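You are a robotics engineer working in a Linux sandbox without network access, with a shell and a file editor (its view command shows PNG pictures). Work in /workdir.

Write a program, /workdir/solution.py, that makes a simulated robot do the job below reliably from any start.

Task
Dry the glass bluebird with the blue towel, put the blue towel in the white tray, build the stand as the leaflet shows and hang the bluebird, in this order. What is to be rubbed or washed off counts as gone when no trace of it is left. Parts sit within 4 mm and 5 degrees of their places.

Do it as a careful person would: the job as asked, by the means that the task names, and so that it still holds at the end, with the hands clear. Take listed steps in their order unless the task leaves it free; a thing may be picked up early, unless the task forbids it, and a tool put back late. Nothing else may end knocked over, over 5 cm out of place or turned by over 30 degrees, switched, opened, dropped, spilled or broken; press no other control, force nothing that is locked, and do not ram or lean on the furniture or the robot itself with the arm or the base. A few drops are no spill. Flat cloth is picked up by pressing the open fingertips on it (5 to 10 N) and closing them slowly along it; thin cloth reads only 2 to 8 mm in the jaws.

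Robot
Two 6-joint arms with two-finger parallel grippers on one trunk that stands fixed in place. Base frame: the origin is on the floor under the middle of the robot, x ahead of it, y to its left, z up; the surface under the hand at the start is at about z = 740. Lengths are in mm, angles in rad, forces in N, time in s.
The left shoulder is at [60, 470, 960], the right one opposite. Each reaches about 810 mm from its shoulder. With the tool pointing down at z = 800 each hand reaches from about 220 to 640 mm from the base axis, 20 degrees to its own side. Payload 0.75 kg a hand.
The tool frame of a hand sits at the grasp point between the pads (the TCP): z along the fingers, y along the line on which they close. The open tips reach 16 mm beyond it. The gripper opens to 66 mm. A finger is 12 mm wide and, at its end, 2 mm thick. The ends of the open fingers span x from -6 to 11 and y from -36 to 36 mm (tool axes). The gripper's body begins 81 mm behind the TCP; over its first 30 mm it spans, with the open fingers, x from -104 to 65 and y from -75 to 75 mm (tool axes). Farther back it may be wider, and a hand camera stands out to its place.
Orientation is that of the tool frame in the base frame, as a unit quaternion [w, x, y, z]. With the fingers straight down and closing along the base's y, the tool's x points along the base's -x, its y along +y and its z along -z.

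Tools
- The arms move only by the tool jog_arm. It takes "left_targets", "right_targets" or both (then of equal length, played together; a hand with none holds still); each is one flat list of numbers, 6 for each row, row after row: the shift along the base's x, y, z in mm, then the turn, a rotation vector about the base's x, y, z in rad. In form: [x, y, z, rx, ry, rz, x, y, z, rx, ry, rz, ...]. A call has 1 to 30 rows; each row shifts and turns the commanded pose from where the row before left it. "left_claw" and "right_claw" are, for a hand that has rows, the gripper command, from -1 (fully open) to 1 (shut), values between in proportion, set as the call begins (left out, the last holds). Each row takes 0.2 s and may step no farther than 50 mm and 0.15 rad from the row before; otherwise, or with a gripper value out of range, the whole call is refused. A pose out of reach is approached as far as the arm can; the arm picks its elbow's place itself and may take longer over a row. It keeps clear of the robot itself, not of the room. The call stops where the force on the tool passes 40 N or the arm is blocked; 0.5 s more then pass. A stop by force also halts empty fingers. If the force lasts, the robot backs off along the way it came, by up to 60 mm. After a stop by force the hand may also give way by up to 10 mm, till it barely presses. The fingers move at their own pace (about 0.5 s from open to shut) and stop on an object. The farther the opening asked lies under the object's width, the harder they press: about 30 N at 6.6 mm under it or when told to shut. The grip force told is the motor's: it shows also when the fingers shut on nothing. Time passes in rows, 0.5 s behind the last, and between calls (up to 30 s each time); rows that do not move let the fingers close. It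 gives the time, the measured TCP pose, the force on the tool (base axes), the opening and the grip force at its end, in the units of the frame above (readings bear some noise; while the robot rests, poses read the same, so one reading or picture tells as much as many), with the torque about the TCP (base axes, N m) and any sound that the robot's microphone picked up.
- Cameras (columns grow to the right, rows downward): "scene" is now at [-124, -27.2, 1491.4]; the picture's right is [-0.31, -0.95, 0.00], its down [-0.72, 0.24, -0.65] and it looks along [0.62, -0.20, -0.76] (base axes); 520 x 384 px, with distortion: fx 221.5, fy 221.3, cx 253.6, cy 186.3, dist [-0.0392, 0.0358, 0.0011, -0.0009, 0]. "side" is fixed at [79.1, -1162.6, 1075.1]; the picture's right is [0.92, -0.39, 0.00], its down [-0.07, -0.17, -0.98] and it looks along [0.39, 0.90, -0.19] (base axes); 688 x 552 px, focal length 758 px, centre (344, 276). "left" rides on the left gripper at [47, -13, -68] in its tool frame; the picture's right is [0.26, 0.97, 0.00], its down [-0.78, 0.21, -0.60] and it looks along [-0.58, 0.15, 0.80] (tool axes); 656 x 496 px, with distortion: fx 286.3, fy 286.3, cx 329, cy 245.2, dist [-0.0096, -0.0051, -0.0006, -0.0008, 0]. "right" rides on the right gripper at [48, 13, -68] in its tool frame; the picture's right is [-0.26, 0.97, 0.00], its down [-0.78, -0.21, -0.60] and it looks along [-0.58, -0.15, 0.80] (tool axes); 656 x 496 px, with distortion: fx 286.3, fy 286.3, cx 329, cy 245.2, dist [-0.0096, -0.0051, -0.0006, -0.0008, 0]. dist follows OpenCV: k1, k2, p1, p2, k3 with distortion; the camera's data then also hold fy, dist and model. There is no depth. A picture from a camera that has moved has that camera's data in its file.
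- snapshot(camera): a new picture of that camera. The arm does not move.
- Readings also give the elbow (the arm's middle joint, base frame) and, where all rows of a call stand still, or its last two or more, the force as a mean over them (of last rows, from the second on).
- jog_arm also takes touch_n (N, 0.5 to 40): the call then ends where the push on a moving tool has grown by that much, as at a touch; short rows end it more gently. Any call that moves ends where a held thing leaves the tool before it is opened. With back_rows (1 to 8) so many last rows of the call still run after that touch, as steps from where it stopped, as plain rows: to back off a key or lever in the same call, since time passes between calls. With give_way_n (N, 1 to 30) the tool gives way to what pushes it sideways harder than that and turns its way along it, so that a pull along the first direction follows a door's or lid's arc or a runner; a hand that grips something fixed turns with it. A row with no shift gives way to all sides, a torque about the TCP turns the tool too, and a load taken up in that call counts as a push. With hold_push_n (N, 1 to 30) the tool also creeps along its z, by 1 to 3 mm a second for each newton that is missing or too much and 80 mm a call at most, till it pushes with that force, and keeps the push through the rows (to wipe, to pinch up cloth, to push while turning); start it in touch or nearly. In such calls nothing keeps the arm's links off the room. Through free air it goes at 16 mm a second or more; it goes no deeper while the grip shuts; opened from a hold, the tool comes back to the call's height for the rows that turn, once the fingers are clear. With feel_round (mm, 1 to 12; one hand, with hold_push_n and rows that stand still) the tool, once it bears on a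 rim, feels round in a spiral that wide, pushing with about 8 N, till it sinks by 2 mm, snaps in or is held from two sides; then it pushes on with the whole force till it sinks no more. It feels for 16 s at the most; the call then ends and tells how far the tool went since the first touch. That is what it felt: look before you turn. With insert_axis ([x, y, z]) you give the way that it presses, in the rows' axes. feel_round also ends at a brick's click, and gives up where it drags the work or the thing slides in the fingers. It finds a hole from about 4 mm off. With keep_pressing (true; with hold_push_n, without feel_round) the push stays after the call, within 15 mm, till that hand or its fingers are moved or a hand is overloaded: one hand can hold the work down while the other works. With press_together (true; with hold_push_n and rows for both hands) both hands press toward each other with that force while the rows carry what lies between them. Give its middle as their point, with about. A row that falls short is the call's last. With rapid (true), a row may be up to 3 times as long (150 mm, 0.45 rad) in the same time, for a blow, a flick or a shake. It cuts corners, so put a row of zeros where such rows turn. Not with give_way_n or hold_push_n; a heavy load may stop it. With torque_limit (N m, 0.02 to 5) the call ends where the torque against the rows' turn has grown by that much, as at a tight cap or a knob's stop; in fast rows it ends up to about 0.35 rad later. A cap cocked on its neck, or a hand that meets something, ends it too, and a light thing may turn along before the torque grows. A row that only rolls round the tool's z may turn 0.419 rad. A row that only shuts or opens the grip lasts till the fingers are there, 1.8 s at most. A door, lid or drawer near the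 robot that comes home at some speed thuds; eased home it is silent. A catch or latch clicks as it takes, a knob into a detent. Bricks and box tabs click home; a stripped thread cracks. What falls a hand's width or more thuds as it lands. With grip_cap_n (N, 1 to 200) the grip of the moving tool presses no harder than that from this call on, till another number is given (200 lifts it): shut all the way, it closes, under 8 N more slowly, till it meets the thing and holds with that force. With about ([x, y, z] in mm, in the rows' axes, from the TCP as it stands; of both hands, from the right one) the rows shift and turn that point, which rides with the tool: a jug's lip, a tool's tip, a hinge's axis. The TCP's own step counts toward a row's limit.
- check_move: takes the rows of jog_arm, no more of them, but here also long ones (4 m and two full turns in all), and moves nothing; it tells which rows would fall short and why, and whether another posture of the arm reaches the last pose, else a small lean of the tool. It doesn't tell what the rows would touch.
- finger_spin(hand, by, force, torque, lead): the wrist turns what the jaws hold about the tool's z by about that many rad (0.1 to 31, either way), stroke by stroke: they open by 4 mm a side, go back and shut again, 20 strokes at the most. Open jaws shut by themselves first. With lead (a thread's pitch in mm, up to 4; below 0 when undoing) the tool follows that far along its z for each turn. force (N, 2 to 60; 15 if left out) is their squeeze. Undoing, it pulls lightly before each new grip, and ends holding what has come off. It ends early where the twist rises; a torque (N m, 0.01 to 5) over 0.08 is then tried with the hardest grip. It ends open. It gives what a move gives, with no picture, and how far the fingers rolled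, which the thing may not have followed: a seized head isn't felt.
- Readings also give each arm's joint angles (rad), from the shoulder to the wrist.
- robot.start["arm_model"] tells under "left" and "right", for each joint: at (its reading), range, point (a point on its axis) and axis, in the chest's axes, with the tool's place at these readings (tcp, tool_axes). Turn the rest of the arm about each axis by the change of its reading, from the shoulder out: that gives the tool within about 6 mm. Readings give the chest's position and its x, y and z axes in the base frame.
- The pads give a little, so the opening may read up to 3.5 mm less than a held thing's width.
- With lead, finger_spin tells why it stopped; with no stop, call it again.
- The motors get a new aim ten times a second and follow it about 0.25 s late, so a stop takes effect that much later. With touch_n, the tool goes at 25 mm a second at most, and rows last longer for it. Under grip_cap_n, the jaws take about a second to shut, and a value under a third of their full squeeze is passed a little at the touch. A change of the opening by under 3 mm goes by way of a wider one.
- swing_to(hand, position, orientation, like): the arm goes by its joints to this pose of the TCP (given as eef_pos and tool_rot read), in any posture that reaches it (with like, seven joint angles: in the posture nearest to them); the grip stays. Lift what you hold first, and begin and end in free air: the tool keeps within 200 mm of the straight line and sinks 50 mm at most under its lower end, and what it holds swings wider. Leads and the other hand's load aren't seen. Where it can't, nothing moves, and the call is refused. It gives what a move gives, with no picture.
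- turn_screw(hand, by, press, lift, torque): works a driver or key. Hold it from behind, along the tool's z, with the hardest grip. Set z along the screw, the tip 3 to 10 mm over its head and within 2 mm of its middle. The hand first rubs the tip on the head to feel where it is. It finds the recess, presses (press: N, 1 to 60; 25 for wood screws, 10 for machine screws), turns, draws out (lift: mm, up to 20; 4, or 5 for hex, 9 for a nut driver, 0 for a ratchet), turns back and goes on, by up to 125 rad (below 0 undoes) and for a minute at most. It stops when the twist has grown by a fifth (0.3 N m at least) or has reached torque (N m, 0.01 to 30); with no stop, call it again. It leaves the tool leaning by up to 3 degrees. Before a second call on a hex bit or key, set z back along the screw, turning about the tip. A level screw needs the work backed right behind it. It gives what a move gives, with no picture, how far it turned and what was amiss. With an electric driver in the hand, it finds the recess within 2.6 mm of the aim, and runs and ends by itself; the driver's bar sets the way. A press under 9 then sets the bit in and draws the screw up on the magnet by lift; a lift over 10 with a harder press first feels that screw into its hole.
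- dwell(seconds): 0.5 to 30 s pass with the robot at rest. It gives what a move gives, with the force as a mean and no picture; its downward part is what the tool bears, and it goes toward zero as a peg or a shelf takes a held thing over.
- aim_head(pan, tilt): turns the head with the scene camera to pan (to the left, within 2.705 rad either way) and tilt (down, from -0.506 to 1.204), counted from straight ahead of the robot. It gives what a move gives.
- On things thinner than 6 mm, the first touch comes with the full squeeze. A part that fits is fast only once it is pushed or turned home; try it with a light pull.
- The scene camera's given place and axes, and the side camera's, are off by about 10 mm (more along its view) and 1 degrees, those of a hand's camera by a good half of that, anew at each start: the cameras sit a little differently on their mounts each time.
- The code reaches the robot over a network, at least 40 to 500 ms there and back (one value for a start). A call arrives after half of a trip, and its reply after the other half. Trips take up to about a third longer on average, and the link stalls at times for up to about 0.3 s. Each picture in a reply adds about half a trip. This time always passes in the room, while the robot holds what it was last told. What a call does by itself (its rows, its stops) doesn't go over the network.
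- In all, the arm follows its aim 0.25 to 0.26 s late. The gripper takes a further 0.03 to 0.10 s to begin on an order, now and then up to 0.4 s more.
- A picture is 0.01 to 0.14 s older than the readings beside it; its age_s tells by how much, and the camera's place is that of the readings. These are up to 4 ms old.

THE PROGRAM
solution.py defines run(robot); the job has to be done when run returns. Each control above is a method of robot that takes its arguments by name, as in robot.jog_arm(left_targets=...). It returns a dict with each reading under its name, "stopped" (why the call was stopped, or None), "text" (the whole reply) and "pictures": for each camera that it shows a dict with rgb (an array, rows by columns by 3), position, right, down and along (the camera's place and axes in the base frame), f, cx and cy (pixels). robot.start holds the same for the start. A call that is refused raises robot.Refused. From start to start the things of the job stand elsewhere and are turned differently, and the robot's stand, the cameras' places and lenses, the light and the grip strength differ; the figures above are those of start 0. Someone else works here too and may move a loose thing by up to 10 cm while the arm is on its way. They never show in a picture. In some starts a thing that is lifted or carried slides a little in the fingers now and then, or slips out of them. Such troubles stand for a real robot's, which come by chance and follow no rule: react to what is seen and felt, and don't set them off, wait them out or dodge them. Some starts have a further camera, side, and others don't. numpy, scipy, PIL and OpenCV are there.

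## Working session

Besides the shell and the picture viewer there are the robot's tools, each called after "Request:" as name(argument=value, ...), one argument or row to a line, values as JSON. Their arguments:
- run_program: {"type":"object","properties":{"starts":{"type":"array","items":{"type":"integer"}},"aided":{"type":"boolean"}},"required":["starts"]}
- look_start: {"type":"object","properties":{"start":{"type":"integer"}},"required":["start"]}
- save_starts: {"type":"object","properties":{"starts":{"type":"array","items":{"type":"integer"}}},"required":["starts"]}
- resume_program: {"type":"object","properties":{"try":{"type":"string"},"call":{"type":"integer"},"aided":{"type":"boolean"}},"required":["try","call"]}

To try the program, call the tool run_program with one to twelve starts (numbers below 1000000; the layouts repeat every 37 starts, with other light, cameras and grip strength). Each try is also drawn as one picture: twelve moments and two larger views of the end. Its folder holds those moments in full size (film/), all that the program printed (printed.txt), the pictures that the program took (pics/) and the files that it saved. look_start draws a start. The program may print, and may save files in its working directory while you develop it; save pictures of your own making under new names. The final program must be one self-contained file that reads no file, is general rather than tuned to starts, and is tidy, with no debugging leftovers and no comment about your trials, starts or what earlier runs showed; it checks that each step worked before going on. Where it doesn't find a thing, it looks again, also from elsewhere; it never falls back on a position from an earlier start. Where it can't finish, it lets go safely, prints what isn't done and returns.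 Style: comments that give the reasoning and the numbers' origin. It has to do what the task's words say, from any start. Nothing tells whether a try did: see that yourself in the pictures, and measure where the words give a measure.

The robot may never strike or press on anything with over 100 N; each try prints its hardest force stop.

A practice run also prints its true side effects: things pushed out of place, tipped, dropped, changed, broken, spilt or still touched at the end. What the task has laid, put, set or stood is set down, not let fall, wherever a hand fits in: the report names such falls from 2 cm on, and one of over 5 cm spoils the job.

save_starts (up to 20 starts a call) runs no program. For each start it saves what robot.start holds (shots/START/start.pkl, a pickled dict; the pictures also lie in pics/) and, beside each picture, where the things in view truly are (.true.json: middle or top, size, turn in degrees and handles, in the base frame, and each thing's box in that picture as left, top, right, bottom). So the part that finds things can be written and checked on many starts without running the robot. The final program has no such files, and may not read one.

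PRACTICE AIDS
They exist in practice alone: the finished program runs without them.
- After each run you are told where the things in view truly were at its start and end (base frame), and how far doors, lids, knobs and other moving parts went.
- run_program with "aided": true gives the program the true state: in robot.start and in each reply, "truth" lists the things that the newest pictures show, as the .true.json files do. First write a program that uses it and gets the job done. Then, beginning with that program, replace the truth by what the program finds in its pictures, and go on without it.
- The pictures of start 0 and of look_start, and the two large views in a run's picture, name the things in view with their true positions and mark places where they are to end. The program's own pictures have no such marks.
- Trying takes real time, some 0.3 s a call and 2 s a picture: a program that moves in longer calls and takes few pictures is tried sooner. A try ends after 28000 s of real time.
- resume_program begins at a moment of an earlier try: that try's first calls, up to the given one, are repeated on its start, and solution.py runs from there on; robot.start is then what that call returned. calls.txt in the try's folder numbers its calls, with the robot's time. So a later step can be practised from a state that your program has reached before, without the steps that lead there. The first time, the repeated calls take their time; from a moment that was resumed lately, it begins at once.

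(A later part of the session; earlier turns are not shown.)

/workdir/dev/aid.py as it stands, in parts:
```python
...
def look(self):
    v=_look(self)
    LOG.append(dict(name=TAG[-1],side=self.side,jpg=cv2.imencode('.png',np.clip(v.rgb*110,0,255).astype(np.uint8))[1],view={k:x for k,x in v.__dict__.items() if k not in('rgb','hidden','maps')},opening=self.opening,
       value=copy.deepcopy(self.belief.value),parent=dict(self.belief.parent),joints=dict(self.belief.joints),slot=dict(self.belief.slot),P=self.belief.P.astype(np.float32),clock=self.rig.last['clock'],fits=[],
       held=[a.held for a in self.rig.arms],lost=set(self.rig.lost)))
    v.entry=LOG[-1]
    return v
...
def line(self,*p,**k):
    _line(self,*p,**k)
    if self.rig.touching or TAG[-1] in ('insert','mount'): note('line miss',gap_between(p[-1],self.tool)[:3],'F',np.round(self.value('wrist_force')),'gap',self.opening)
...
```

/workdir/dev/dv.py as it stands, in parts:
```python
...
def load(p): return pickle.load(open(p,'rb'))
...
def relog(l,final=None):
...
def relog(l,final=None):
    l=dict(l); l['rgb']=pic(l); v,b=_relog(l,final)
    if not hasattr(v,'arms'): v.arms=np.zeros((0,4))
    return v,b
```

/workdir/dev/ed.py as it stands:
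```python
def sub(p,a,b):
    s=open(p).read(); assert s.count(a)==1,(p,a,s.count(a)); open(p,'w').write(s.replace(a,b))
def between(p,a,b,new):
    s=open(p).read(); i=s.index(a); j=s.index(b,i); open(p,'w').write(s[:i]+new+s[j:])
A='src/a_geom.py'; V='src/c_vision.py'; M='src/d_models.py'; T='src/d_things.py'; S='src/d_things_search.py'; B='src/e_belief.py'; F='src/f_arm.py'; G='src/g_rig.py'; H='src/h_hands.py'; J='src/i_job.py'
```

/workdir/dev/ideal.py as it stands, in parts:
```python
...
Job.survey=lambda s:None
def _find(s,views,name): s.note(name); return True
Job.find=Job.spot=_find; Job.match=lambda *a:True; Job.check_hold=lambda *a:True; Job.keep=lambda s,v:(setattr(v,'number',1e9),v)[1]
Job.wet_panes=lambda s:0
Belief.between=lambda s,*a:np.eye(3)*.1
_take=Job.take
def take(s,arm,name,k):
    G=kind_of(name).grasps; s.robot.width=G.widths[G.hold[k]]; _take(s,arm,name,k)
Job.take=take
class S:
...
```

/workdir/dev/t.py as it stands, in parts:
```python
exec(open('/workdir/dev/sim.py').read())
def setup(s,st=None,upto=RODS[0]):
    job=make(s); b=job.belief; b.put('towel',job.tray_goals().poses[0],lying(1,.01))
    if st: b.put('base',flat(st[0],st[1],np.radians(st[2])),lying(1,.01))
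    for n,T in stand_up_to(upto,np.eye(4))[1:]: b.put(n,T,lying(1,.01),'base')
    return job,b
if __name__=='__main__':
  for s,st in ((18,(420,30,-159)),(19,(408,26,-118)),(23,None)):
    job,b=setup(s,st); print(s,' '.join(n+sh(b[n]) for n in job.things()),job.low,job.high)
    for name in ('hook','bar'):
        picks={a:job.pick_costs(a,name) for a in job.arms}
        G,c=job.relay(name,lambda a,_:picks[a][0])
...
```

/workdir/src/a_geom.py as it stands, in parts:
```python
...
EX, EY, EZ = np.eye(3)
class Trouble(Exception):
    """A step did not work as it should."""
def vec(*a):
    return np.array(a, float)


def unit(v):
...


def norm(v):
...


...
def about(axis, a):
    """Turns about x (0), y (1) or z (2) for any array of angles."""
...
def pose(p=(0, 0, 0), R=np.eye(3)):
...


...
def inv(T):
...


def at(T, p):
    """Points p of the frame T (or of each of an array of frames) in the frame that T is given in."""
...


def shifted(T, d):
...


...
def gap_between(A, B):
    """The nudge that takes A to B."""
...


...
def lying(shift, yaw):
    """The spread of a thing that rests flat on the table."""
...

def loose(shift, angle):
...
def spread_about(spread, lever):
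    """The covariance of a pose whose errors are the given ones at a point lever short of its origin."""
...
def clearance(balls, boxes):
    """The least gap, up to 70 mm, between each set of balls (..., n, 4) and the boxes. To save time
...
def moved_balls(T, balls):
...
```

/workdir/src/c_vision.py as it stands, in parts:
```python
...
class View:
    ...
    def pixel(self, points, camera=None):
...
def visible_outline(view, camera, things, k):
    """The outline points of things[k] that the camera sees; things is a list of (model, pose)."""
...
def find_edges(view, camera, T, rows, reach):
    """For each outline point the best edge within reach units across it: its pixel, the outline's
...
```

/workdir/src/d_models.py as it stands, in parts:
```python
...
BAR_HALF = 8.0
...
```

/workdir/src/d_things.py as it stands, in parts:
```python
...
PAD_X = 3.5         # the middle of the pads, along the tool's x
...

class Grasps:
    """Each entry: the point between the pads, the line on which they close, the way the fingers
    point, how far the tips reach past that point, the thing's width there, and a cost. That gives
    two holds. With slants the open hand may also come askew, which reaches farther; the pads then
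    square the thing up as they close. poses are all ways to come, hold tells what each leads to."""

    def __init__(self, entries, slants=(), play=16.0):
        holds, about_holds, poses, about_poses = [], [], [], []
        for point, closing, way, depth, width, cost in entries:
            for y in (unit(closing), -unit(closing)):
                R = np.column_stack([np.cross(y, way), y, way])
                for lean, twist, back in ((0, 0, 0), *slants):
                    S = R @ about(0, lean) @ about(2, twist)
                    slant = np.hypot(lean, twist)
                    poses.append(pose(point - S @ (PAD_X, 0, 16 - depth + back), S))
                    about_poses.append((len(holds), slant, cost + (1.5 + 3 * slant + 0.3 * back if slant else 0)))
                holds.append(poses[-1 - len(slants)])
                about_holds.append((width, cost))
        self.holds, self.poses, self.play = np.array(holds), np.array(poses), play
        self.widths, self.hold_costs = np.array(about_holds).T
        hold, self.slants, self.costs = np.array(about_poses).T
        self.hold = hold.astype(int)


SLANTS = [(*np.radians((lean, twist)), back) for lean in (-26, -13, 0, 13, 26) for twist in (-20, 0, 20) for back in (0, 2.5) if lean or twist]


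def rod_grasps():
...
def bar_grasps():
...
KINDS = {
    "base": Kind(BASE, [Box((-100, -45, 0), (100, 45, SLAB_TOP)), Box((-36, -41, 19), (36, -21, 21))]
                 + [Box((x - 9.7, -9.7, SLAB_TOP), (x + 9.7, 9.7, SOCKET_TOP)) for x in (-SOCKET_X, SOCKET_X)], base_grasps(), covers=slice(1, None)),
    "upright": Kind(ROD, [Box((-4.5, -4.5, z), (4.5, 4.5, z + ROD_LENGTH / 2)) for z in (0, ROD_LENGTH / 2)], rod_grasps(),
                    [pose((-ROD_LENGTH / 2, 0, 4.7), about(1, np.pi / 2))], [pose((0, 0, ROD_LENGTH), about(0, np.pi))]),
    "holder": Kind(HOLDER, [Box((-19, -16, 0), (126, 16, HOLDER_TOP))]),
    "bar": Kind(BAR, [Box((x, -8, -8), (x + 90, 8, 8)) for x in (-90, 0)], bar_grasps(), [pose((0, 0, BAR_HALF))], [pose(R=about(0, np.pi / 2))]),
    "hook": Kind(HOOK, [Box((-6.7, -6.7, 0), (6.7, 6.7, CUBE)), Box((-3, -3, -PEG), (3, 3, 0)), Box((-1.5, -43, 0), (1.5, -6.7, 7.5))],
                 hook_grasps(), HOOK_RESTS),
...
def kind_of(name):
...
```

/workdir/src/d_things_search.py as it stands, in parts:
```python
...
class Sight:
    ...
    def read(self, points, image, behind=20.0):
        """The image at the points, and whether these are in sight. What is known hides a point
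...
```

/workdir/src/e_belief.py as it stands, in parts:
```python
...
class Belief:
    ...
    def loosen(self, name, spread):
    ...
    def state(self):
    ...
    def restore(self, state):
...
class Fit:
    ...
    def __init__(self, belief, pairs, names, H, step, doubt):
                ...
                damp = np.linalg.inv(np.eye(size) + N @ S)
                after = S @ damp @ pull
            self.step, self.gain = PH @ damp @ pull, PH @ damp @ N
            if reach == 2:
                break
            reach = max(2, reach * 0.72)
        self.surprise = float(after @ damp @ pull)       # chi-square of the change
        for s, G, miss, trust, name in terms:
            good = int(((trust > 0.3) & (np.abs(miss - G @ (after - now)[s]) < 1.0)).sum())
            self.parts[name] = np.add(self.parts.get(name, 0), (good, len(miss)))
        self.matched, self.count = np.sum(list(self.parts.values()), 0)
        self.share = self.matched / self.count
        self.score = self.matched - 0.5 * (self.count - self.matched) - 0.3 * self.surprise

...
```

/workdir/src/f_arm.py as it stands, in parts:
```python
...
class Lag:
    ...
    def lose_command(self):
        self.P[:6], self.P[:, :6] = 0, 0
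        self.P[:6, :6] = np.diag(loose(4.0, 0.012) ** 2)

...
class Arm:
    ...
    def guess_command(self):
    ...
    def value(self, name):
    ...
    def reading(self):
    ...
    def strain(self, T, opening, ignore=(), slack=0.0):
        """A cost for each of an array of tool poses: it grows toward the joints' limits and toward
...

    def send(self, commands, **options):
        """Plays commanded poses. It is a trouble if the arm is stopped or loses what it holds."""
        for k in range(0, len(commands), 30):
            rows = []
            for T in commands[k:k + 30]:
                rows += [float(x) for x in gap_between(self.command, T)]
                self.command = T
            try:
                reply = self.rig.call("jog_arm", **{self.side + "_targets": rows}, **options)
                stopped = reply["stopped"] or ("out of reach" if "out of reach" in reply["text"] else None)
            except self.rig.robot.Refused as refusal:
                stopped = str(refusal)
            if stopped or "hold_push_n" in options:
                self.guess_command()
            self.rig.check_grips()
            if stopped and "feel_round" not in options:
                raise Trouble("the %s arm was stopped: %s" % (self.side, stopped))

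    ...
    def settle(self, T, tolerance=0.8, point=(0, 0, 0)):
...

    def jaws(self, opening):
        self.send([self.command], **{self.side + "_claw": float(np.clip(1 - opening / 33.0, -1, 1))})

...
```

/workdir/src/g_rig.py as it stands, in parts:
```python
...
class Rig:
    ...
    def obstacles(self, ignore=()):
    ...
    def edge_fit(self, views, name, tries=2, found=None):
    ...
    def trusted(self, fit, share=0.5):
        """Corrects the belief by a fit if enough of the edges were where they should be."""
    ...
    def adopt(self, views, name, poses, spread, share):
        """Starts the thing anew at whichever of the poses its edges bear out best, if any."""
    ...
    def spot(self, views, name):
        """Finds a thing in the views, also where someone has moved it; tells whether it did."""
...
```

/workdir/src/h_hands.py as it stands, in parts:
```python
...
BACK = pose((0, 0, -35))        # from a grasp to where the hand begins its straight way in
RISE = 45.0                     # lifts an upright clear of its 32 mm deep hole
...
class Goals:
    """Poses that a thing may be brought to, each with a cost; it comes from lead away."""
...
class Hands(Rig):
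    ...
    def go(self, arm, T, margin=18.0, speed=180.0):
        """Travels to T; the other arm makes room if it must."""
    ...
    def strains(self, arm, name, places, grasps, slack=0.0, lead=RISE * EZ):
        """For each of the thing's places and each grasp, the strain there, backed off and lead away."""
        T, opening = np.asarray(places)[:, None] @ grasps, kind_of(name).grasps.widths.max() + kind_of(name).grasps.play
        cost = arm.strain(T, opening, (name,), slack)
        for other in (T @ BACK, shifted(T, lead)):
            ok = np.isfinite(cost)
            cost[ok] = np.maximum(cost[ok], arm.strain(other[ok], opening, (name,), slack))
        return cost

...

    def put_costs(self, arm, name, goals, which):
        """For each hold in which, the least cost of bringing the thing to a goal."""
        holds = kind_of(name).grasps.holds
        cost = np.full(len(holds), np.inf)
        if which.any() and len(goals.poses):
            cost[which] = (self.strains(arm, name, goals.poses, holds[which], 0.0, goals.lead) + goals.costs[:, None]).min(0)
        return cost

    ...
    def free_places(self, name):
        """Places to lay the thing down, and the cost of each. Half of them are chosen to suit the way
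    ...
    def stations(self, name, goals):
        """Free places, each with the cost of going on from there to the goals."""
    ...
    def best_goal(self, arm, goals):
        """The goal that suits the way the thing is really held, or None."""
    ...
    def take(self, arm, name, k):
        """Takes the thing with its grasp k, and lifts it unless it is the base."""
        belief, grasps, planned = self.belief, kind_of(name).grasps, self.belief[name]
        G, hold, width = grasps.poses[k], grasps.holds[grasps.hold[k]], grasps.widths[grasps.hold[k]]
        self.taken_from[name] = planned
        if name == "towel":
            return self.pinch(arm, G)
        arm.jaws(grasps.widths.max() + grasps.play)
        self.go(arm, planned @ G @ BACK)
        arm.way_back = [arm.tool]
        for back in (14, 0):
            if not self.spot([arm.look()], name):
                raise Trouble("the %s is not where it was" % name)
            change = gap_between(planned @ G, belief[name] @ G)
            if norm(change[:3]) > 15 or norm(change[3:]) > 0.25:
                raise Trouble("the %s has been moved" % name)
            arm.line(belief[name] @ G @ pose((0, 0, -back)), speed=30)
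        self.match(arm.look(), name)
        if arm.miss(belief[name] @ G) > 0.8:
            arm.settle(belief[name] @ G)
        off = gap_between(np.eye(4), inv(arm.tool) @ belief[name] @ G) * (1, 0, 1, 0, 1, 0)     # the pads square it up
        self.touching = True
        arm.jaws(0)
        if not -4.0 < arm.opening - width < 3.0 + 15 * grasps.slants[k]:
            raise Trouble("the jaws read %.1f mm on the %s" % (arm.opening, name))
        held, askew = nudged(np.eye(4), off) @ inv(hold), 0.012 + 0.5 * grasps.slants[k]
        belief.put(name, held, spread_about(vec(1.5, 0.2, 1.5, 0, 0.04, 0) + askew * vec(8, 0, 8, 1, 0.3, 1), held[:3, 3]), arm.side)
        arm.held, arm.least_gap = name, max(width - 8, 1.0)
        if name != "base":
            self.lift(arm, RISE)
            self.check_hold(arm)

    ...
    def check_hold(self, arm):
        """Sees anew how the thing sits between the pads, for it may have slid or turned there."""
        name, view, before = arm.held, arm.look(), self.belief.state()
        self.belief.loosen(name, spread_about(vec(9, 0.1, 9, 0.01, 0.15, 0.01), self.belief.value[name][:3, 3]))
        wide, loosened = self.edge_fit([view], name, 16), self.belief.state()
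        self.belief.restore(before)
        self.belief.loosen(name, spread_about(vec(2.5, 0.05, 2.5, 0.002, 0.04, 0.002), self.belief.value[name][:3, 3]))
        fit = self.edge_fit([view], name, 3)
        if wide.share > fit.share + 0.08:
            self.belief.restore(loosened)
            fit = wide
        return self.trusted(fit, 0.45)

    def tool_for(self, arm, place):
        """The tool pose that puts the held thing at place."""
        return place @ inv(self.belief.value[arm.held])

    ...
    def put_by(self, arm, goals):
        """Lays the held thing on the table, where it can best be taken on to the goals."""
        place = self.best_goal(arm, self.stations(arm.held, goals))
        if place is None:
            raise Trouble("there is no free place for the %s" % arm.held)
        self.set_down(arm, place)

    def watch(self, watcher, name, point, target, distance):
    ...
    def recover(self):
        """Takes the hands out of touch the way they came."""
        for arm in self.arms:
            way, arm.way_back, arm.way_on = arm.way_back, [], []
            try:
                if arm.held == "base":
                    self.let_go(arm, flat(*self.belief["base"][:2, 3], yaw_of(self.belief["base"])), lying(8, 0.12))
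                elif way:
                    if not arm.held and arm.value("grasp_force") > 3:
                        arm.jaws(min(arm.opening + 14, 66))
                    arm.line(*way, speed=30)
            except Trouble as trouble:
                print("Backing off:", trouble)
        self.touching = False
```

```bash
cd /workdir && cat dev/dv.py && cat dev/zoom.py && cat > dev/shares.py <<'E'
exec(open('/workdir/dev/dv.py').read())
import sys,glob,collections
rowsout=[]
for run in sys.argv[1:]:
    L=load('/workdir/runs/%s/log.pkl'%run)
    for k,l in enumerate(L):
        if not l.get('fits'): continue
        v,b=relog(l)
        for f in l['fits']:
            n=f['names'][0]
            if 'finger' in n or f['count']<12: continue
            others=[o for o in b.value if o.split()[-1] in KINDS and kind_of(o).solids and o!=n and o not in l['lost']]
            things=[(kind_of(n).edges,f['poses'][0])]+[(kind_of(o).edges,b[o]) for o in others]
            rows=visible_outline(v,f['camera'],things,0)
            if len(rows)<12: continue
            T=f['poses'][0]
            edge,normal,strength=find_edges(v,f['camera'],T,rows,2)
            miss=((edge-v.pixel(at(T,rows[:,:3]),f['camera']))*normal).sum(1); ok=np.clip(strength/0.04-0.25,0,1)>0.3
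            bl=np.clip(np.median(miss[ok]),-.6,.6) if ok.any() else 0
            rowsout.append((run,k,n,l['name'],len(rows),np.mean(ok),np.mean(ok&(abs(miss)<1)),np.mean(ok&(abs(miss)<1.3)),np.mean(ok&(abs(miss-bl)<1.1)),np.mean(ok&(abs(miss)<1.5)),bl))
import pickle; pickle.dump(rowsout,open('/tmp/shares.pkl','wb'))
by=collections.defaultdict(list)
for r in rowsout: by[r[2].split()[-1]].append(r[5:])
for n,a in by.items():
    a=np.array(a); print(n,len(a),'p10',np.round(np.percentile(a,10,axis=0),2).tolist(),'p50',np.round(np.median(a,0),2).tolist())
for r in rowsout:
    if r[6]<0.6: print(*r[:5],*['%.2f'%x for x in r[5:]])
E
python dev/shares.py 017_start82 017_start76 017_start78 017_start81 017_start92 016_start38 016_start49 016_start54 | cut -c1-130 | head -120
```

```text
import sys,os,pickle,glob
_src=''.join(open(f).read() for f in sorted(glob.glob('/workdir/src/*.py')))
exec(compile(_src,'SRC','exec'))
np.set_printoptions(precision=2,suppress=True,linewidth=170)
def draw(view,camera,things,sc=1,crop=None,im=None,col=(0,0,255)):
    if im is None:
        im=np.clip(view.rgb[...,::-1]*130,0,255).astype(np.uint8)
        im=cv2.resize(im,None,fx=sc,fy=sc,interpolation=cv2.INTER_CUBIC)
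    for k,(m,T) in enumerate(things):
        rows=visible_outline(view,camera,things,k)
        for u in view.pixel(at(T,rows[:,:3]),camera):
            cv2.circle(im,(int(((u[0]+.5)*sc-.5)*16),int(((u[1]+.5)*sc-.5)*16)),12,col,-1,cv2.LINE_AA,4)
    if crop is not None: im=im[int(crop[1]*sc):int(crop[3]*sc),int(crop[0]*sc):int(crop[2]*sc)]
    return im
def mont(ims,cols,name='/workdir/dev/m.png',sc=1):
    H=max(i.shape[0] for i in ims); W=max(i.shape[1] for i in ims)
    out=np.zeros(((len(ims)+cols-1)//cols*H,cols*W,3),np.uint8)
    for k,i in enumerate(ims): out[k//cols*H:k//cols*H+i.shape[0],k%cols*W:k%cols*W+i.shape[1]]=i if i.ndim==3 else i[...,None]
    if sc!=1: out=cv2.resize(out,None,fx=sc,fy=sc,interpolation=cv2.INTER_AREA)
    cv2.imwrite(name,out)
def load(p): return pickle.load(open(p,'rb'))
def read_pose(last,h):
    w,x,y,z=last[h+'_tool_rot']; return pose(last[h+'_eef_pos'],Rotation.from_quat([x,y,z,w]).as_matrix())
def read_q(last,h):
    s=-1 if h=='left' else 1
    return np.delete(last[h+'_joint angles'],2)*vec(s,1,1,s,1,s)
from scipy.spatial import cKDTree
def dimfit(scene,x,spread,reaches,extra=None):
    "like Fit, but the model's own shape may depend on x"
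    first=np.array(x,float); x=first.copy(); spread=np.asarray(spread,float)
    for reach in reaches:
        found=[]; S0=scene(x)
        for v,(view,camera,things) in enumerate(S0):
            for k,(m,T) in enumerate(things):
                rows=visible_outline(view,camera,things,k)
                if len(rows): found.append((v,k,rows[:,:3],at(inv(T),camera[:3,3]))+find_edges(view,camera,T,rows,reach))
        def misses(y,shape):
            s=scene(y); out=[]
            for v,k,pts,eye,e,n,_ in found:
                if shape:
                    allp=np.vstack([r for sh in s[v][2][k][0] for r in sh.outline(eye)])[:,:3]
                    pts=allp[cKDTree(allp).query(pts)[1]]
                out.append(((s[v][0].pixel(at(s[v][2][k][1],pts),s[v][1])-e)*n).sum(1))
            return np.concatenate(out)
        trust=np.clip(np.concatenate([f[6] for f in found])/0.04-0.25,0,1)
        steps=np.diag(np.minimum(spread,1.0)*1e-3); r=misses(x,False)
        J=np.array([(misses(x+d,i<dimfit.n)-r)/d.max() for i,d in enumerate(steps)]).T
        J[np.abs(J)>5000]=0
        J[:,:dimfit.n][np.abs(J[:,:dimfit.n])>30]=0
        prior=lambda y: np.r_[(y-first)/spread,extra(y) if extra else []]
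        p=prior(x); P=np.array([(prior(x+d)-p)/d.max() for d in steps]).T
        move=np.zeros(len(x))
        for scale in (1,.5,.3,.25,.25):
            w=trust/(1+((r+J@move)/(scale*reach))**2)**2/(0.5+.25*reach)**2
            I=J.T@(J*w[:,None])+P.T@P; move=-np.linalg.solve(I,J.T@(w*r)+P.T@p)
        x=x+move
    r=r+J@move; good=(trust>.3)&(abs(r)<1)
    print('dimfit share',good.mean(),'rms',np.sqrt((r[good]**2).mean()),'n',len(r))
    return x,np.sqrt(np.diag(np.linalg.inv(I)))
def relog(l,final=None):
    "View and Belief of a log entry; with final, the later (better) arm errors are used"
    v=View.__new__(View); v.__dict__.update(l['view']); v.rgb=l['rgb'].astype(np.float32)/110
    b=Belief(); b.value=dict(l['value']); b.parent=dict(l['parent']); b.joints=dict(l['joints']); b.slot=dict(l['slot']); b.P=l['P'].astype(float)
    if final is not None:
        for k in ('left','right','left camera','right camera'): b.value[k]=final['value'][k]
        for k in ('left slack','right slack'): b.value[k]=np.zeros(6)
    if l['side'] in SHOULDER:
        v.camera=b[v.name]; v.hidden=finger_mask(v,b.value[v.name],l['opening'])
    else: v.hidden=np.zeros(v.rgb.shape[:2],bool)
    return v,b
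def ortho(v,T,xr,yr,res,z=0):
    "picture of the plane z of frame T; x to the right, y up"
    X,Y=np.meshgrid(np.arange(xr[0],xr[1],res),np.arange(yr[1],yr[0],-res))
    px=v.pixel(at(T,np.stack([X,Y,z+0*X],-1))).astype(np.float32)
    im=cv2.remap(v.rgb,px[...,0],px[...,1],cv2.INTER_CUBIC); im[~v.sees(px)]=0
    return np.clip(im[...,::-1]*135,0,255).astype(np.uint8)
def ogrid(im,xr,yr,res,step=10):
    im=np.ascontiguousarray(im)
    for x in np.arange(np.ceil(xr[0]/step)*step,xr[1],step):
        for y in np.arange(np.ceil(yr[0]/step)*step,yr[1],step):
            u,w=int(round((x-xr[0])/res)),int(round((yr[1]-y)/res)); cv2.circle(im,(u,w),2 if x%50==0 and y%50==0 else 1,(0,0,255),-1)
            if x%50==0 and y%50==0: cv2.putText(im,'%d,%d'%(x,y),(u+3,w-3),0,.35,(0,0,255),1)
    return im
def measure(model,d0,dsp,sets,reaches=(10,8,6),show=None,cam=(.7,.003)):
    "sets: list of (list of (pose,spread)), views); model(d) -> list of models, one for each pose"
    nd=len(d0); nv=sum(len(s[1]) for s in sets); nt=sum(len(s[0]) for s in sets)
    def scene(x):
        ms=model(x[:nd]); out=[]; k=nd+6*nt; j=nd
        for Ts,vs in sets:
            th=[]
            for m,(T,_) in zip(ms,Ts): th.append((m,nudged(T,x[j:j+6]))); j+=6
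            for v in vs: out.append((v,nudged(v.camera,x[k:k+6]),th)); k+=6
        return out
    x=np.r_[d0,np.zeros(6*nt+6*nv)]
    sp=np.r_[np.array(dsp,float),np.concatenate([s for Ts,_ in sets for _,s in Ts]),np.tile(loose(*cam),nv)]
    dimfit.n=nd
    x,s=dimfit(scene,x,sp,list(reaches)+[5,4,3,2,2])
    print('DIMS',x[:nd]); S=scene(x); k=0
    for Ts,vs in sets:
        for m,T in S[k][2]: print(T[:3,3],np.degrees(turn_of(T[:3,:3])))
        k+=len(vs)
    return S
_relog=relog
def pic(l): return l['rgb'] if 'rgb' in l else cv2.imdecode(l['jpg'],1)
def relog(l,final=None):
    l=dict(l); l['rgb']=pic(l); v,b=_relog(l,final)
    if not hasattr(v,'arms'): v.arms=np.zeros((0,4))
    return v,b
# zoom.py RUN x0,y0,x1,y1 scale idx[:fit]...  outline (green good, red miss, blue weak) and found edges (yellow)
exec(open('/workdir/dev/dv.py').read())
L=load('/workdir/runs/%s/log.pkl'%sys.argv[1]); c=list(map(int,sys.argv[2].split(','))); sc=float(sys.argv[3]); ims=[]
for a in sys.argv[4:]:
    i,j=(list(map(int,a.split(':')))+[-1])[:2]; l=L[i]; v,b=relog(l); f=l['fits'][j]; T=f['poses'][0]; cam=f['camera']
    im=cv2.resize(np.clip(np.maximum(v.rgb[...,::-1],0)**.7*170,0,255).astype(np.uint8),None,fx=sc,fy=sc,interpolation=cv2.INTER_CUBIC)
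    rows=visible_outline(v,cam,[(kind_of(f['names'][0]).edges,T)],0); e,n,s=find_edges(v,cam,T,rows,2); p=v.pixel(at(T,rows[:,:3]),cam); m=((e-p)*n).sum(1)
    for pp,ss,mm in zip(p,s,m): cv2.circle(im,tuple(np.int32(((pp+.5)*sc-.5)*16)),24,(255,100,0) if ss<.022 else (0,255,0) if abs(mm)<1 else (0,0,255),-1,cv2.LINE_AA,4)
    im=im[int(c[1]*sc):int(c[3]*sc),int(c[0]*sc):int(c[2]*sc)].copy(); ims.append(cv2.putText(im,'%s %s %.2f'%(a,f['names'][0],f['share']),(5,20),0,.6,(0,255,255),2))
mont(ims,min(len(ims),3))
base 379 p10 [0.88, 0.79, 0.81, 0.79, 0.82, -0.12] p50 [0.99, 0.95, 0.96, 0.96, 0.97, -0.01]
leaflet 56 p10 [0.95, 0.85, 0.9, 0.9, 0.92, -0.25] p50 [1.0, 0.97, 1.0, 1.0, 1.0, 0.09]
holder 61 p10 [0.86, 0.79, 0.81, 0.79, 0.81, -0.22] p50 [0.94, 0.9, 0.91, 0.9, 0.91, -0.03]
bird 142 p10 [0.91, 0.72, 0.82, 0.76, 0.83, -0.23] p50 [1.0, 0.94, 0.96, 0.95, 0.97, -0.01]
tray 114 p10 [0.51, 0.34, 0.42, 0.41, 0.43, -0.6] p50 [0.99, 0.8, 0.95, 0.96, 0.98, 0.04]
bar 346 p10 [0.77, 0.6, 0.69, 0.69, 0.7, -0.32] p50 [0.97, 0.89, 0.91, 0.91, 0.93, 0.08]
hook 167 p10 [0.73, 0.46, 0.53, 0.52, 0.57, -0.32] p50 [0.96, 0.89, 0.91, 0.91, 0.92, -0.03]
upright 507 p10 [0.86, 0.62, 0.72, 0.7, 0.75, -0.55] p50 [0.96, 0.88, 0.92, 0.91, 0.93, -0.1]
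017_start82 3 tray survey 19 1.00 0.47 0.74 1.00 1.00 -0.60
017_start82 3 tray survey 13 0.46 0.31 0.46 0.46 0.46 -0.60
017_start82 9 tray survey 63 0.54 0.35 0.35 0.35 0.37 0.06
017_start82 11 tray survey 80 0.57 0.50 0.51 0.51 0.51 0.23
017_start82 12 tray survey 86 0.64 0.52 0.56 0.56 0.57 0.54
017_start82 13 hook spot_hook 69 0.61 0.35 0.41 0.38 0.43 -0.02
017_start82 14 hook spot_hook 49 0.41 0.29 0.33 0.29 0.37 0.10
017_start82 57 bar take 82 1.00 0.55 0.91 0.96 1.00 0.60
017_start82 59 bar take 79 1.00 0.53 0.97 0.96 1.00 0.60
017_start82 63 bar take 85 0.39 0.15 0.20 0.18 0.24 -0.04
017_start82 64 bar check_hold 94 0.76 0.56 0.63 0.64 0.65 0.25
017_start82 66 bar line_up 38 0.61 0.47 0.55 0.53 0.58 0.20
017_start82 67 bar line_up 44 0.70 0.43 0.55 0.61 0.57 0.60
017_start82 68 bar line_up 41 0.63 0.51 0.61 0.59 0.61 0.23
017_start82 70 base line_up 45 0.42 0.38 0.38 0.38 0.38 -0.14
017_start82 70 second upright line_up 26 0.77 0.46 0.62 0.65 0.65 -0.46
017_start82 70 bar line_up 76 0.75 0.58 0.62 0.63 0.64 0.36
017_start82 74 bar line_up 56 0.79 0.57 0.59 0.64 0.66 0.38
017_start82 75 bar line_up 43 0.70 0.51 0.56 0.53 0.60 0.07
017_start82 76 bar insert 50 0.78 0.52 0.52 0.52 0.52 0.14
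017_start82 77 bar insert 53 0.72 0.53 0.55 0.58 0.64 0.26
017_start82 79 bar check_hold 91 0.75 0.49 0.54 0.52 0.58 0.03
017_start82 82 second upright line_up 28 0.89 0.36 0.57 0.68 0.64 -0.60
017_start76 3 tray survey 31 0.71 0.19 0.58 0.68 0.68 -0.60
017_start76 3 bar survey 31 0.45 0.26 0.32 0.39 0.35 -0.60
017_start76 3 bar survey 32 0.47 0.38 0.38 0.41 0.41 -0.60
017_start76 4 bar survey 34 0.79 0.59 0.71 0.71 0.74 -0.59
017_start76 5 tray survey 39 0.49 0.46 0.49 0.49 0.49 -0.17
017_start76 10 tray survey 80 0.45 0.30 0.42 0.42 0.42 0.60
017_start76 11 tray survey 18 0.50 0.44 0.50 0.44 0.50 0.19
017_start76 12 tray survey 85 0.51 0.26 0.38 0.48 0.47 0.60
017_start76 44 second upright take 55 0.87 0.56 0.64 0.65 0.67 -0.43
017_start76 45 second upright take 55 0.82 0.47 0.51 0.42 0.56 -0.19
017_start76 46 second upright check_hold 40 0.60 0.57 0.60 0.60 0.60 -0.14
017_start76 46 second upright check_hold 42 0.64 0.57 0.57 0.57 0.60 -0.07
017_start76 47 second upright check_hold 40 0.60 0.57 0.57 0.57 0.57 -0.14
017_start76 47 second upright check_hold 57 0.56 0.35 0.37 0.35 0.40 0.04
017_start76 50 first upright insert 43 0.65 0.49 0.53 0.51 0.53 -0.14
017_start76 51 first upright insert 43 0.77 0.47 0.51 0.49 0.51 -0.39
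017_start76 67 first upright line_up 41 0.95 0.41 0.59 0.83 0.71 -0.60
017_start76 72 hook locate 79 0.00 0.00 0.00 0.00 0.00 0.00
017_start78 3 tray survey 29 1.00 0.38 0.55 1.00 0.90 -0.60
017_start78 3 tray survey 30 0.97 0.50 0.87 0.97 0.93 -0.60
017_start78 3 bar survey 18 0.39 0.17 0.28 0.33 0.33 -0.60
017_start78 3 bar survey 22 0.41 0.14 0.18 0.27 0.27 -0.60
017_start78 4 tray survey 78 0.72 0.49 0.58 0.68 0.68 -0.43
017_start78 4 bar survey 58 0.83 0.48 0.55 0.57 0.64 -0.34
017_start78 4 bar survey 59 0.90 0.51 0.59 0.54 0.69 -0.16
017_start78 12 tray survey 86 0.45 0.30 0.43 0.44 0.44 0.60
017_start78 34 base insert 148 0.79 0.58 0.68 0.66 0.72 -0.06
017_start78 57 bar take 117 0.05 0.02 0.03 0.03 0.03 -0.60
017_start78 57 bar take 117 0.05 0.02 0.03 0.03 0.03 -0.60
017_start78 68 bar line_up 42 0.88 0.52 0.64 0.48 0.69 -0.27
017_start78 80 hook line_up 68 0.96 0.54 0.62 0.63 0.66 -0.60
017_start78 81 first upright line_up 63 0.87 0.56 0.65 0.75 0.70 -0.60
017_start78 85 hook seated 48 0.83 0.50 0.54 0.52 0.60 -0.43
017_start78 94 bird line_up 25 0.72 0.36 0.44 0.44 0.44 -0.11
017_start78 95 bird line_up 32 0.75 0.28 0.41 0.47 0.53 -0.60
017_start78 97 second upright mount 33 1.00 0.42 0.76 0.64 0.91 -0.60
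017_start78 97 bar mount 65 0.45 0.22 0.31 0.29 0.35 0.60
017_start78 97 hook mount 53 0.68 0.40 0.49 0.42 0.53 0.01
017_start78 98 bar seated 95 0.91 0.58 0.78 0.81 0.86 -0.60
017_start78 98 hook seated 43 0.67 0.26 0.28 0.26 0.30 -0.19
017_start81 12 tray survey 83 0.43 0.22 0.23 0.33 0.24 0.60
017_start81 50 first upright line_up 14 0.64 0.21 0.43 0.43 0.43 0.60
017_start81 62 second upright line_up 44 0.89 0.59 0.82 0.86 0.86 -0.60
017_start81 78 hook take 79 0.78 0.56 0.61 0.65 0.66 -0.47
017_start81 79 hook check_hold 55 0.85 0.55 0.62 0.67 0.67 -0.60
017_start81 81 hook line_up 39 0.87 0.49 0.67 0.69 0.77 -0.47
017_start81 82 hook line_up 39 0.69 0.26 0.36 0.38 0.44 -0.60
017_start81 83 hook line_up 36 0.69 0.47 0.53 0.53 0.58 -0.45
017_start81 84 hook line_up 40 0.62 0.33 0.53 0.53 0.55 -0.58
017_start81 85 first upright line_up 61 0.77 0.30 0.41 0.43 0.44 -0.60
017_start81 86 first upright insert 59 0.78 0.29 0.39 0.51 0.39 -0.60
017_start81 87 first upright insert 60 0.75 0.37 0.42 0.48 0.43 -0.60
017_start81 95 bird line_up 213 0.82 0.59 0.68 0.62 0.69 0.36
017_start81 96 second upright line_up 41 0.85 0.46 0.54 0.56 0.54 -0.60
017_start81 97 bar mount 65 0.54 0.28 0.35 0.32 0.38 0.12
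017_start81 97 hook mount 52 0.48 0.29 0.31 0.27 0.33 0.41
017_start81 98 hook seated 47 0.72 0.34 0.40 0.43 0.47 -0.60
017_start92 3 tray survey 37 0.38 0.32 0.32 0.32 0.35 -0.02
017_start92 4 tray survey 47 0.51 0.36 0.38 0.40 0.38 0.53
017_start92 5 tray survey 34 0.53 0.53 0.53 0.53 0.53 -0.09
017_start92 9 tray survey 58 0.57 0.47 0.48 0.48 0.48 0.26
017_start92 10 tray survey 74 0.69 0.58 0.59 0.58 0.59 0.01
017_start92 12 bird survey 116 0.77 0.57 0.66 0.60 0.66 0.24
017_start92 20 tray locate 73 0.58 0.42 0.47 0.45 0.48 0.10
017_start92 20 tray locate 71 0.63 0.48 0.54 0.49 0.56 -0.09
017_start92 80 second upright line_up 57 0.89 0.53 0.63 0.75 0.70 -0.54
017_start92 81 first upright line_up 36 0.81 0.53 0.64 0.56 0.64 0.17
017_start92 82 first upright insert 36 0.78 0.58 0.64 0.58 0.69 0.15
017_start92 92 second upright line_up 69 0.96 0.48 0.65 0.62 0.71 -0.60
017_start92 92 bird line_up 84 0.77 0.51 0.61 0.57 0.62 -0.20
017_start92 93 base mount 88 0.55 0.31 0.38 0.35 0.39 -0.17
017_start92 93 second upright mount 38 0.63 0.45 0.50 0.45 0.58 -0.36
017_start92 94 hook seated 40 0.78 0.45 0.45 0.45 0.53 0.03
016_start38 3 tray survey 51 0.67 0.45 0.49 0.41 0.49 -0.36
016_start38 4 tray survey 21 1.00 0.33 0.48 1.00 0.86 -0.60
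016_start38 4 tray survey 17 0.41 0.41 0.41 0.41 0.41 -0.05
016_start38 5 tray survey 39 0.51 0.49 0.49 0.46 0.51 -0.30
016_start38 10 tray survey 77 0.75 0.26 0.35 0.42 0.39 0.60
016_start38 11 tray survey 21 0.90 0.48 0.86 0.71 0.86 0.60
016_start38 12 tray survey 56 0.39 0.36 0.36 0.36 0.36 0.04
016_start38 34 first upright locate 83 0.87 0.55 0.61 0.58 0.61 -0.49
016_start38 39 first upright check_hold 48 0.71 0.33 0.35 0.38 0.42 0.60
016_start38 87 hook line_up 76 0.82 0.59 0.64 0.63 0.64 -0.41
016_start38 98 bar line_up 87 0.95 0.55 0.56 0.55 0.62 -0.16
016_start38 99 bar line_up 67 0.99 0.54 0.60 0.72 0.73 -0.54
016_start38 100 second upright mount 33 1.00 0.48 0.61 0.91 0.91 0.55
016_start38 100 bar mount 62 0.60 0.45 0.53 0.50 0.53 0.43
016_start38 100 hook mount 50 0.60 0.44 0.50 0.46 0.52 0.07
016_start38 101 bar confirm 71 0.87 0.14 0.32 0.45 0.39 0.60
```

```bash
cd /workdir && cat > /tmp/e1.py <<'E'
exec(open('dev/ed.py').read())
sub(B,"[s]) < 1.0)).sum())","[s]) < 1.4)).sum())")
between(T,"class Grasps:","SLANTS = ",'''class Grasps:
    """Each entry: the point between the pads, the line on which they close, the way the fingers
    point, how far the tips reach past that point, the thing's width there, and a cost. That gives
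    two holds. With slants the open hand may also stand askew, which reaches farther; the pads then
    square the thing up as they close. poses are all ways to stand, hold tells what each leads to.
    The hand always comes along the thing's faces, and 8 mm wider if it is askew."""

    def __init__(self, entries, slants=(), play=16.0):
        holds, about_holds, poses, about_poses = [], [], [], []
        for point, closing, way, depth, width, cost in entries:
            for y in (unit(closing), -unit(closing)):
                R = np.column_stack([np.cross(y, way), y, way])
                for lean, twist, back in ((0, 0, 0), *slants):
                    S = R @ about(0, lean) @ about(2, twist)
                    slant = np.hypot(lean, twist)
                    poses.append(pose(point - S @ (PAD_X, 0, 16 - depth + back), S))
                    about_poses.append((len(holds), slant, cost + (1.5 + 3 * slant + 0.3 * back if slant else 0)))
                holds.append(poses[-1 - len(slants)])
                about_holds.append((width, cost))
        self.holds, self.poses, self.play = np.array(holds), np.array(poses), play
        self.widths, self.hold_costs = np.array(about_holds).T
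        hold, self.slants, self.costs = np.array(about_poses).T
        self.hold, self.opening = hold.astype(int), self.widths.max() + play
        self.ways, self.openings = self.holds[self.hold, :3, 2], self.opening + 8 * (self.slants > 0)


''')
sub(T,'''bar_grasps(), [pose((0, 0, BAR_HALF))], [pose(R=about(0, np.pi / 2))]),''','''bar_grasps(),
                [pose((0, 0, BAR_HALF), about(0, a)) for a in (0, 0, 0, np.pi / 2)], [pose(R=about(0, np.pi / 2))]),''')
sub(F,'''    def send(self, commands, **options):''','''    def worst_strain(self, stages, opening, ignore=(), slack=0.0):
        """The largest strain over several such arrays."""
        cost = self.strain(stages[0], opening, ignore, slack)
        for T in stages[1:]:
            ok = np.isfinite(cost)
            cost[ok] = np.maximum(cost[ok], self.strain(T[ok], opening, ignore, slack))
        return cost

    def send(self, commands, **options):''')
sub(F,'''            rows = []
            for T in commands[k:k + 30]:''','''            rows, before = [], self.reading()
            for T in commands[k:k + 30]:''')
sub(F,'''            if stopped or "hold_push_n" in options:
                self.guess_command()
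''','''            if "hold_push_n" in options:        # the push stays, so the command has crept on with the tool
                self.command = shifted(self.command, self.reading()[:3, 3] - before[:3, 3])
                self.lag.lose_command()
            elif stopped:
                self.guess_command()
''')
sub(F,"np.diag(loose(4.0, 0.012) ** 2)","np.diag(loose(6.0, 0.012) ** 2)")
sub(F,'''    def jaws(self, opening):
        self.send([self.command], **{self.side + "_claw": float(np.clip(1 - opening / 33.0, -1, 1))})''','''    def jaws(self, opening, **options):
        self.send([self.command], **{self.side + "_claw": float(np.clip(1 - opening / 33.0, -1, 1))}, **options)''')
between(H,'''        T, opening = np.asarray(places)[:, None] @ grasps''','''    def put_costs(''','''        T = np.asarray(places)[:, None] @ grasps
        return arm.worst_strain([T, T @ BACK, shifted(T, lead)], kind_of(name).grasps.opening, (name,), slack)

    def pick_costs(self, arm, name):
        """For each hold the least cost of taking the thing where it is, and the grasp that has it."""
        kind, place = kind_of(name), self.belief[name]
        grasps, cost = kind.grasps, kind.grasps.costs.copy()
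        T, starts = place @ grasps.poses, place @ shifted(grasps.poses, BACK[2, 3] * grasps.ways)
        for opening in np.unique(grasps.openings):
            k = grasps.openings == opening
            cost[k] += arm.worst_strain([T[k], starts[k], shifted(T[k], RISE * EZ)], opening, (name,))
        k = np.isfinite(cost) & (grasps.slants > 0)
        if k.any():         # the thing must not swing into another as it is squared up
            before, after = moved_balls(place, kind.balls), moved_balls(T[k] @ inv(grasps.holds[grasps.hold[k]]), kind.balls)
            boxes = self.obstacles((name, "table"))
            gaps = np.minimum(clearance(after, boxes), clearance((before + after) / 2, boxes))
            cost[k] += np.where(gaps > min(8, clearance(before, boxes) - 1), 0, np.inf)
        cost = cost.reshape(len(grasps.holds), -1)
        return cost.min(1), cost.argmin(1) + cost.shape[1] * np.arange(len(cost))

''')
between(H,'''        arm.jaws(grasps.widths.max() + grasps.play)
        self.go(arm, planned @ G @ BACK)''','''        held, askew = nudged''','''        arm.jaws(grasps.openings[k])
        self.go(arm, planned @ shifted(G, BACK[2, 3] * grasps.ways[k]))
        arm.way_back = [arm.tool]
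        for back in (14, 0):
            if not self.spot([arm.look()], name):
                raise Trouble("the %s is not where it was" % name)
            change = gap_between(planned @ G, belief[name] @ G)
            if norm(change[:3]) > 15 or norm(change[3:]) > 0.25:
                raise Trouble("the %s has been moved" % name)
            arm.line(belief[name] @ shifted(G, -back * grasps.ways[k]), speed=30)
        fit = self.edge_fit([arm.look()], name)
        if not self.trusted(fit) and fit.count > 30 and fit.share < 0.3:
            raise Trouble("the %s has shifted under the fingers" % name)
        if arm.miss(belief[name] @ G) > 0.8:
            arm.settle(belief[name] @ G)
        off = gap_between(np.eye(4), inv(arm.tool) @ belief[name] @ G) * (1, 0, 1, 0, 1, 0)     # the pads square it up
        self.touching = True
        if grasps.slants[k]:        # under so low a cap the jaws close slowly, and the thing swings round gently
            arm.jaws(0, grip_cap_n=6)
        arm.jaws(0, grip_cap_n=200)
        if not -4.0 < arm.opening - width < 3.0 + 15 * grasps.slants[k]:
            raise Trouble("the jaws read %.1f mm on the %s" % (arm.opening, name))
''')
between(H,'''        name, view, before = arm.held, arm.look(), self.belief.state()''','''    def tool_for(''','''        name, belief, view, best = arm.held, self.belief, arm.look(), None
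        before, held = belief.state(), belief.value[name]
        near, far = (spread_about(vec(slide, 0.1, slide, 0.005, swing, 0.005), held[:3, 3]) for slide, swing in ((2.5, 0.04), (9, 0.15)))
        rolled = [(held @ KINDS["bar"].twins[1], far, 8, 0.05)] if name == "bar" else []
        for T, spread, tries, handicap in [(held, near, 3, 0.0), (held, far, 16, 0.12), *rolled]:
            belief.restore(before)
            belief.value[name] = T
            belief.loosen(name, spread)
            fit = self.edge_fit([view], name, tries)
            merit = fit.score - handicap * fit.count        # the likelier guess wins a near tie
            if best is None or (merit > best[0] and fit.share > 0.55):
                best = merit, fit, belief.state()
        belief.restore(best[2])
        return self.trusted(best[1], 0.45)

''')
sub(H,'''        place = self.best_goal(arm, self.stations(arm.held, goals))
        if place is None:
            raise''','''        place = self.best_goal(arm, self.stations(arm.held, goals))
        if place is None:
            place = self.best_goal(arm, Goals(*self.free_places(arm.held)))
        if place is None:
            raise''')
sub(H,'''                    arm.line(*way, speed=30)
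''','''                    arm.line(*way, speed=30)
                    self.touching = False
                    arm.settle(way[-1], 3.0)
''')
sub(G,'''                return True
        return known and self.trusted(stay, 0.55)

    def spot_towel''','''                return True
        if name == "bar" and known:     # it may have rolled over, which only its holes tell
            rolled = self.belief[name] @ kind.twins[1]
            if stay.share < 0.85 and self.adopt(views, name, [rolled], lying(10, 0.1), max(0.6, stay.share + 0.1)):
                return True
        return known and self.trusted(stay, 0.55)

    def spot_towel''')
E
python /tmp/e1.py && grep -n "grasps.widths.max\|\.play" src/*.py dev/sim.py dev/ideal.py dev/t.py; cat dev/ideal.py dev/sim.py | head -150
```

```text
src/d_things.py:36:        self.holds, self.poses, self.play = np.array(holds), np.array(poses), play
src/h_hands.py:234:        arm.jaws(min(arm.opening + kind_of(name).grasps.play - 2, 66))
# the whole program on an ideal robot with no vision: tests planning only. usage: ideal.py LAYOUTS...  (trace in dev/ideal/L.txt)
exec(open('/workdir/dev/sim.py').read())
import traceback
LAG_WIDTH[:]=0; LAG_SAG[:]=0; LAG_LOCAL[:]=1e-6; ARM_ERROR[:]=0
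class Ideal(FakeRobot):
    def __init__(s):
        super().__init__(); s.now={k:v for k,v in s.start.items() if k!='pictures'}; s.width=0; s.T={}
        for h in SHOULDER: s.place(h,HOME[h])
        s.start={**s.now,'pictures':s.start['pictures']}
        s.mount={h:inv(read_pose(pickle.load(open('/workdir/shots/0/start.pkl','rb')),h))@View(s.start['pictures'][h]).told for h in SHOULDER}
        s.start['pictures']={h:s.snapshot(h)['pictures'][h] for h in SHOULDER}
    def place(s,h,T):
        s.T[h]=T; x,y,z,w=Rotation.from_matrix(T[:3,:3]).as_quat(); s.now[h+'_eef_pos']=T[:3,3]; s.now[h+'_tool_rot']=[w,x,y,z]
    def jog_arm(s,**a):
        for h in SHOULDER:
            for r in np.reshape(a.get(h+'_targets',[]),(-1,6)):
                assert norm(r[:3])<=50 and norm(r[3:])<=.15
                s.place(h,nudged(s.T[h],r)); s.now['clock']+=.2
            if h+'_claw' in a: s.now[h+'_finger_gap']=max(33*(1-a[h+'_claw']),s.width if a[h+'_claw']==1 else 0)
        s.now['clock']+=.8
        return {**s.now,'stopped':None,'text':''}
    def snapshot(s,camera):
        C=s.T[camera]@s.mount[camera]; s.now['clock']+=.5
        return {'pictures':{camera:{**s.start['pictures'][camera],'position':C[:3,3],'right':C[:3,0],'down':C[:3,1],'along':C[:3,2]}}}
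FakeRobot=Ideal
src=open('/workdir/dev/aid.py').read()
Arm.look=lambda self: (self.rig.robot.now.update(clock=self.rig.robot.now['clock']+.5),type('V',(),dict(name=self.side+' camera',camera=self.belief[self.side+' camera']))())[1]
Job.survey=lambda s:None
def _find(s,views,name): s.note(name); return True
Job.find=Job.spot=_find; Job.match=lambda *a:True; Job.check_hold=lambda *a:True; Job.keep=lambda s,v:(setattr(v,'number',1e9),v)[1]
Job.wet_panes=lambda s:0
Belief.between=lambda s,*a:np.eye(3)*.1
_take=Job.take
def take(s,arm,name,k):
    G=kind_of(name).grasps; s.robot.width=G.widths[G.hold[k]]; _take(s,arm,name,k)
Job.take=take
class S:
    view=type('V',(),dict(colours={'blue':0}))
    def read(s,p,i): return np.ones(len(p)),np.ones(len(p),bool)
Job.sights=lambda *a:[S()]
_l=Arm.line
def l(s,*p,**k): _l(s,*[shifted(T,4*EZ) if s.held=='bird' and s.rig.touching and T[2,3]<s.tool[2,3]-10 else T for T in p],**k)
Arm.line=l
_view=Job.view
def view(s,arm,*a,**k):
    v=_view(s,arm,*a,**k)
    if v is None: note('NO VIEW',arm.side)
    elif TAG[-1]=='line_up':
        d=v.camera[:3,3]-a[0].mean(0); note('watch from %.0f az %.0f el %.0f'%(norm(d),np.degrees(np.arctan2(d[1],d[0])),np.degrees(np.arcsin(d[2]/norm(d)))))
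    return v
Job.view=view
_look0=Arm.look; _line0=Arm.line
exec(src); Arm.look=_look0; Arm.line=_line0
os.makedirs('/workdir/dev/ideal',exist_ok=True)
_Job=Job
for s in map(int,sys.argv[1:]):
    Job=_Job; job=make(s); TRACE.clear(); RIG[:]=[job]; CALLS.clear(); TAG[:]=['']; t0=time.time(); Job=lambda r:job
    print('== layout',s,flush=True)
    try: _run(None)
    except Exception: traceback.print_exc()
    open('/workdir/dev/ideal/%d.txt'%s,'w').write('\n'.join(TRACE)+'\n')
    print('   clock %.0f cpu %.0f takes'%(job.last['clock'],time.time()-t0),' '.join(t.split()[3]+t.split()[4] for t in TRACE if t.split()[2]=='take'),'stand',sh(job.belief['base']),flush=True)
# offline planning tests on the true layouts (no robot)
exec(open('/workdir/dev/dv.py').read())
import json,time
class FakeRobot:
    Refused=KeyError
    def __init__(s): s.start=pickle.load(open('/workdir/shots/0/start.pkl','rb'))
def truth(s):
    T={}
    for f in glob.glob(f'/workdir/shots/{s}/pics/*.true.json')+glob.glob(f'/workdir/shots/{s+37}/pics/*.true.json'):
        for t in json.load(open(f))['things']: T[(t['name'],round(t.get('centre',t.get('top'))[1]/30) if 'upright' in t['name'] else 0)]=t
    return list(T.values())
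def true_poses(truth):
    out={}
    for t in truth:
        n=t['name']; c=np.array(t.get('centre',t.get('top',[0,0,0])),float); yaw=np.radians(t.get('yaw',0)); tilt=t.get('tilt',0)
        R=about(2,yaw)@about(0,np.radians(tilt))
        if n=='slate stand base': out['base']=flat(*c[:2],yaw)
        if n=='glass bluebird': out['bird']=flat(*c[:2],yaw,785); out['block']=flat(*c[:2],yaw)
        if n=='dish': out['tray']=flat(*c[:2],yaw)
        if n=='blue towel': out['towel']=flat(*c[:2],0)
        if n=='oak cross bar': out['bar']=pose(c,R)
        if n=='brass hook':
            if 80<tilt<120: R=about(2,yaw)@about(1,np.pi/2)
            out['hook']=pose(c-R@vec(0,-18,-1),R)
        if n=='bluebird stand leaflet': out['leaflet']=flat(*(c-R@vec(0,96,0))[:2],yaw)
    b=out['bird'][:3,3]; out['holder']=flat(b[0]+104,b[1]-400,-np.pi/2)
    out.setdefault('leaflet',flat(max(b[0]+175,out['base'][0,3]+85),b[1]-220,-np.pi/2))
    out.setdefault('hook',flat(638,-357,0)@HOOK_RESTS[3])
    return out
def make(s):
    job=Job(FakeRobot()); b=job.belief
    for arm in job.arms: b.value[arm.side]=0*ARM_ERROR; b.joints[arm.side]=inverse(arm.side,HOME[arm.side])
    for n,T in true_poses(truth(s)).items(): b.put(n,T,lying(1,.01)); job.note(n)
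    for rod,x in zip(RODS,HOLDER_HOLES[::-1]): b.put(rod,pose((x,0,4)),lying(1,.01),'holder')
    job.low[1]=min(job.low[1],b['bird'][1,3]-685)
    return job
def sh(T): return '(%.0f,%.0f;%.0f)'%(*T[:2,3],np.degrees(yaw_of(T)))
```

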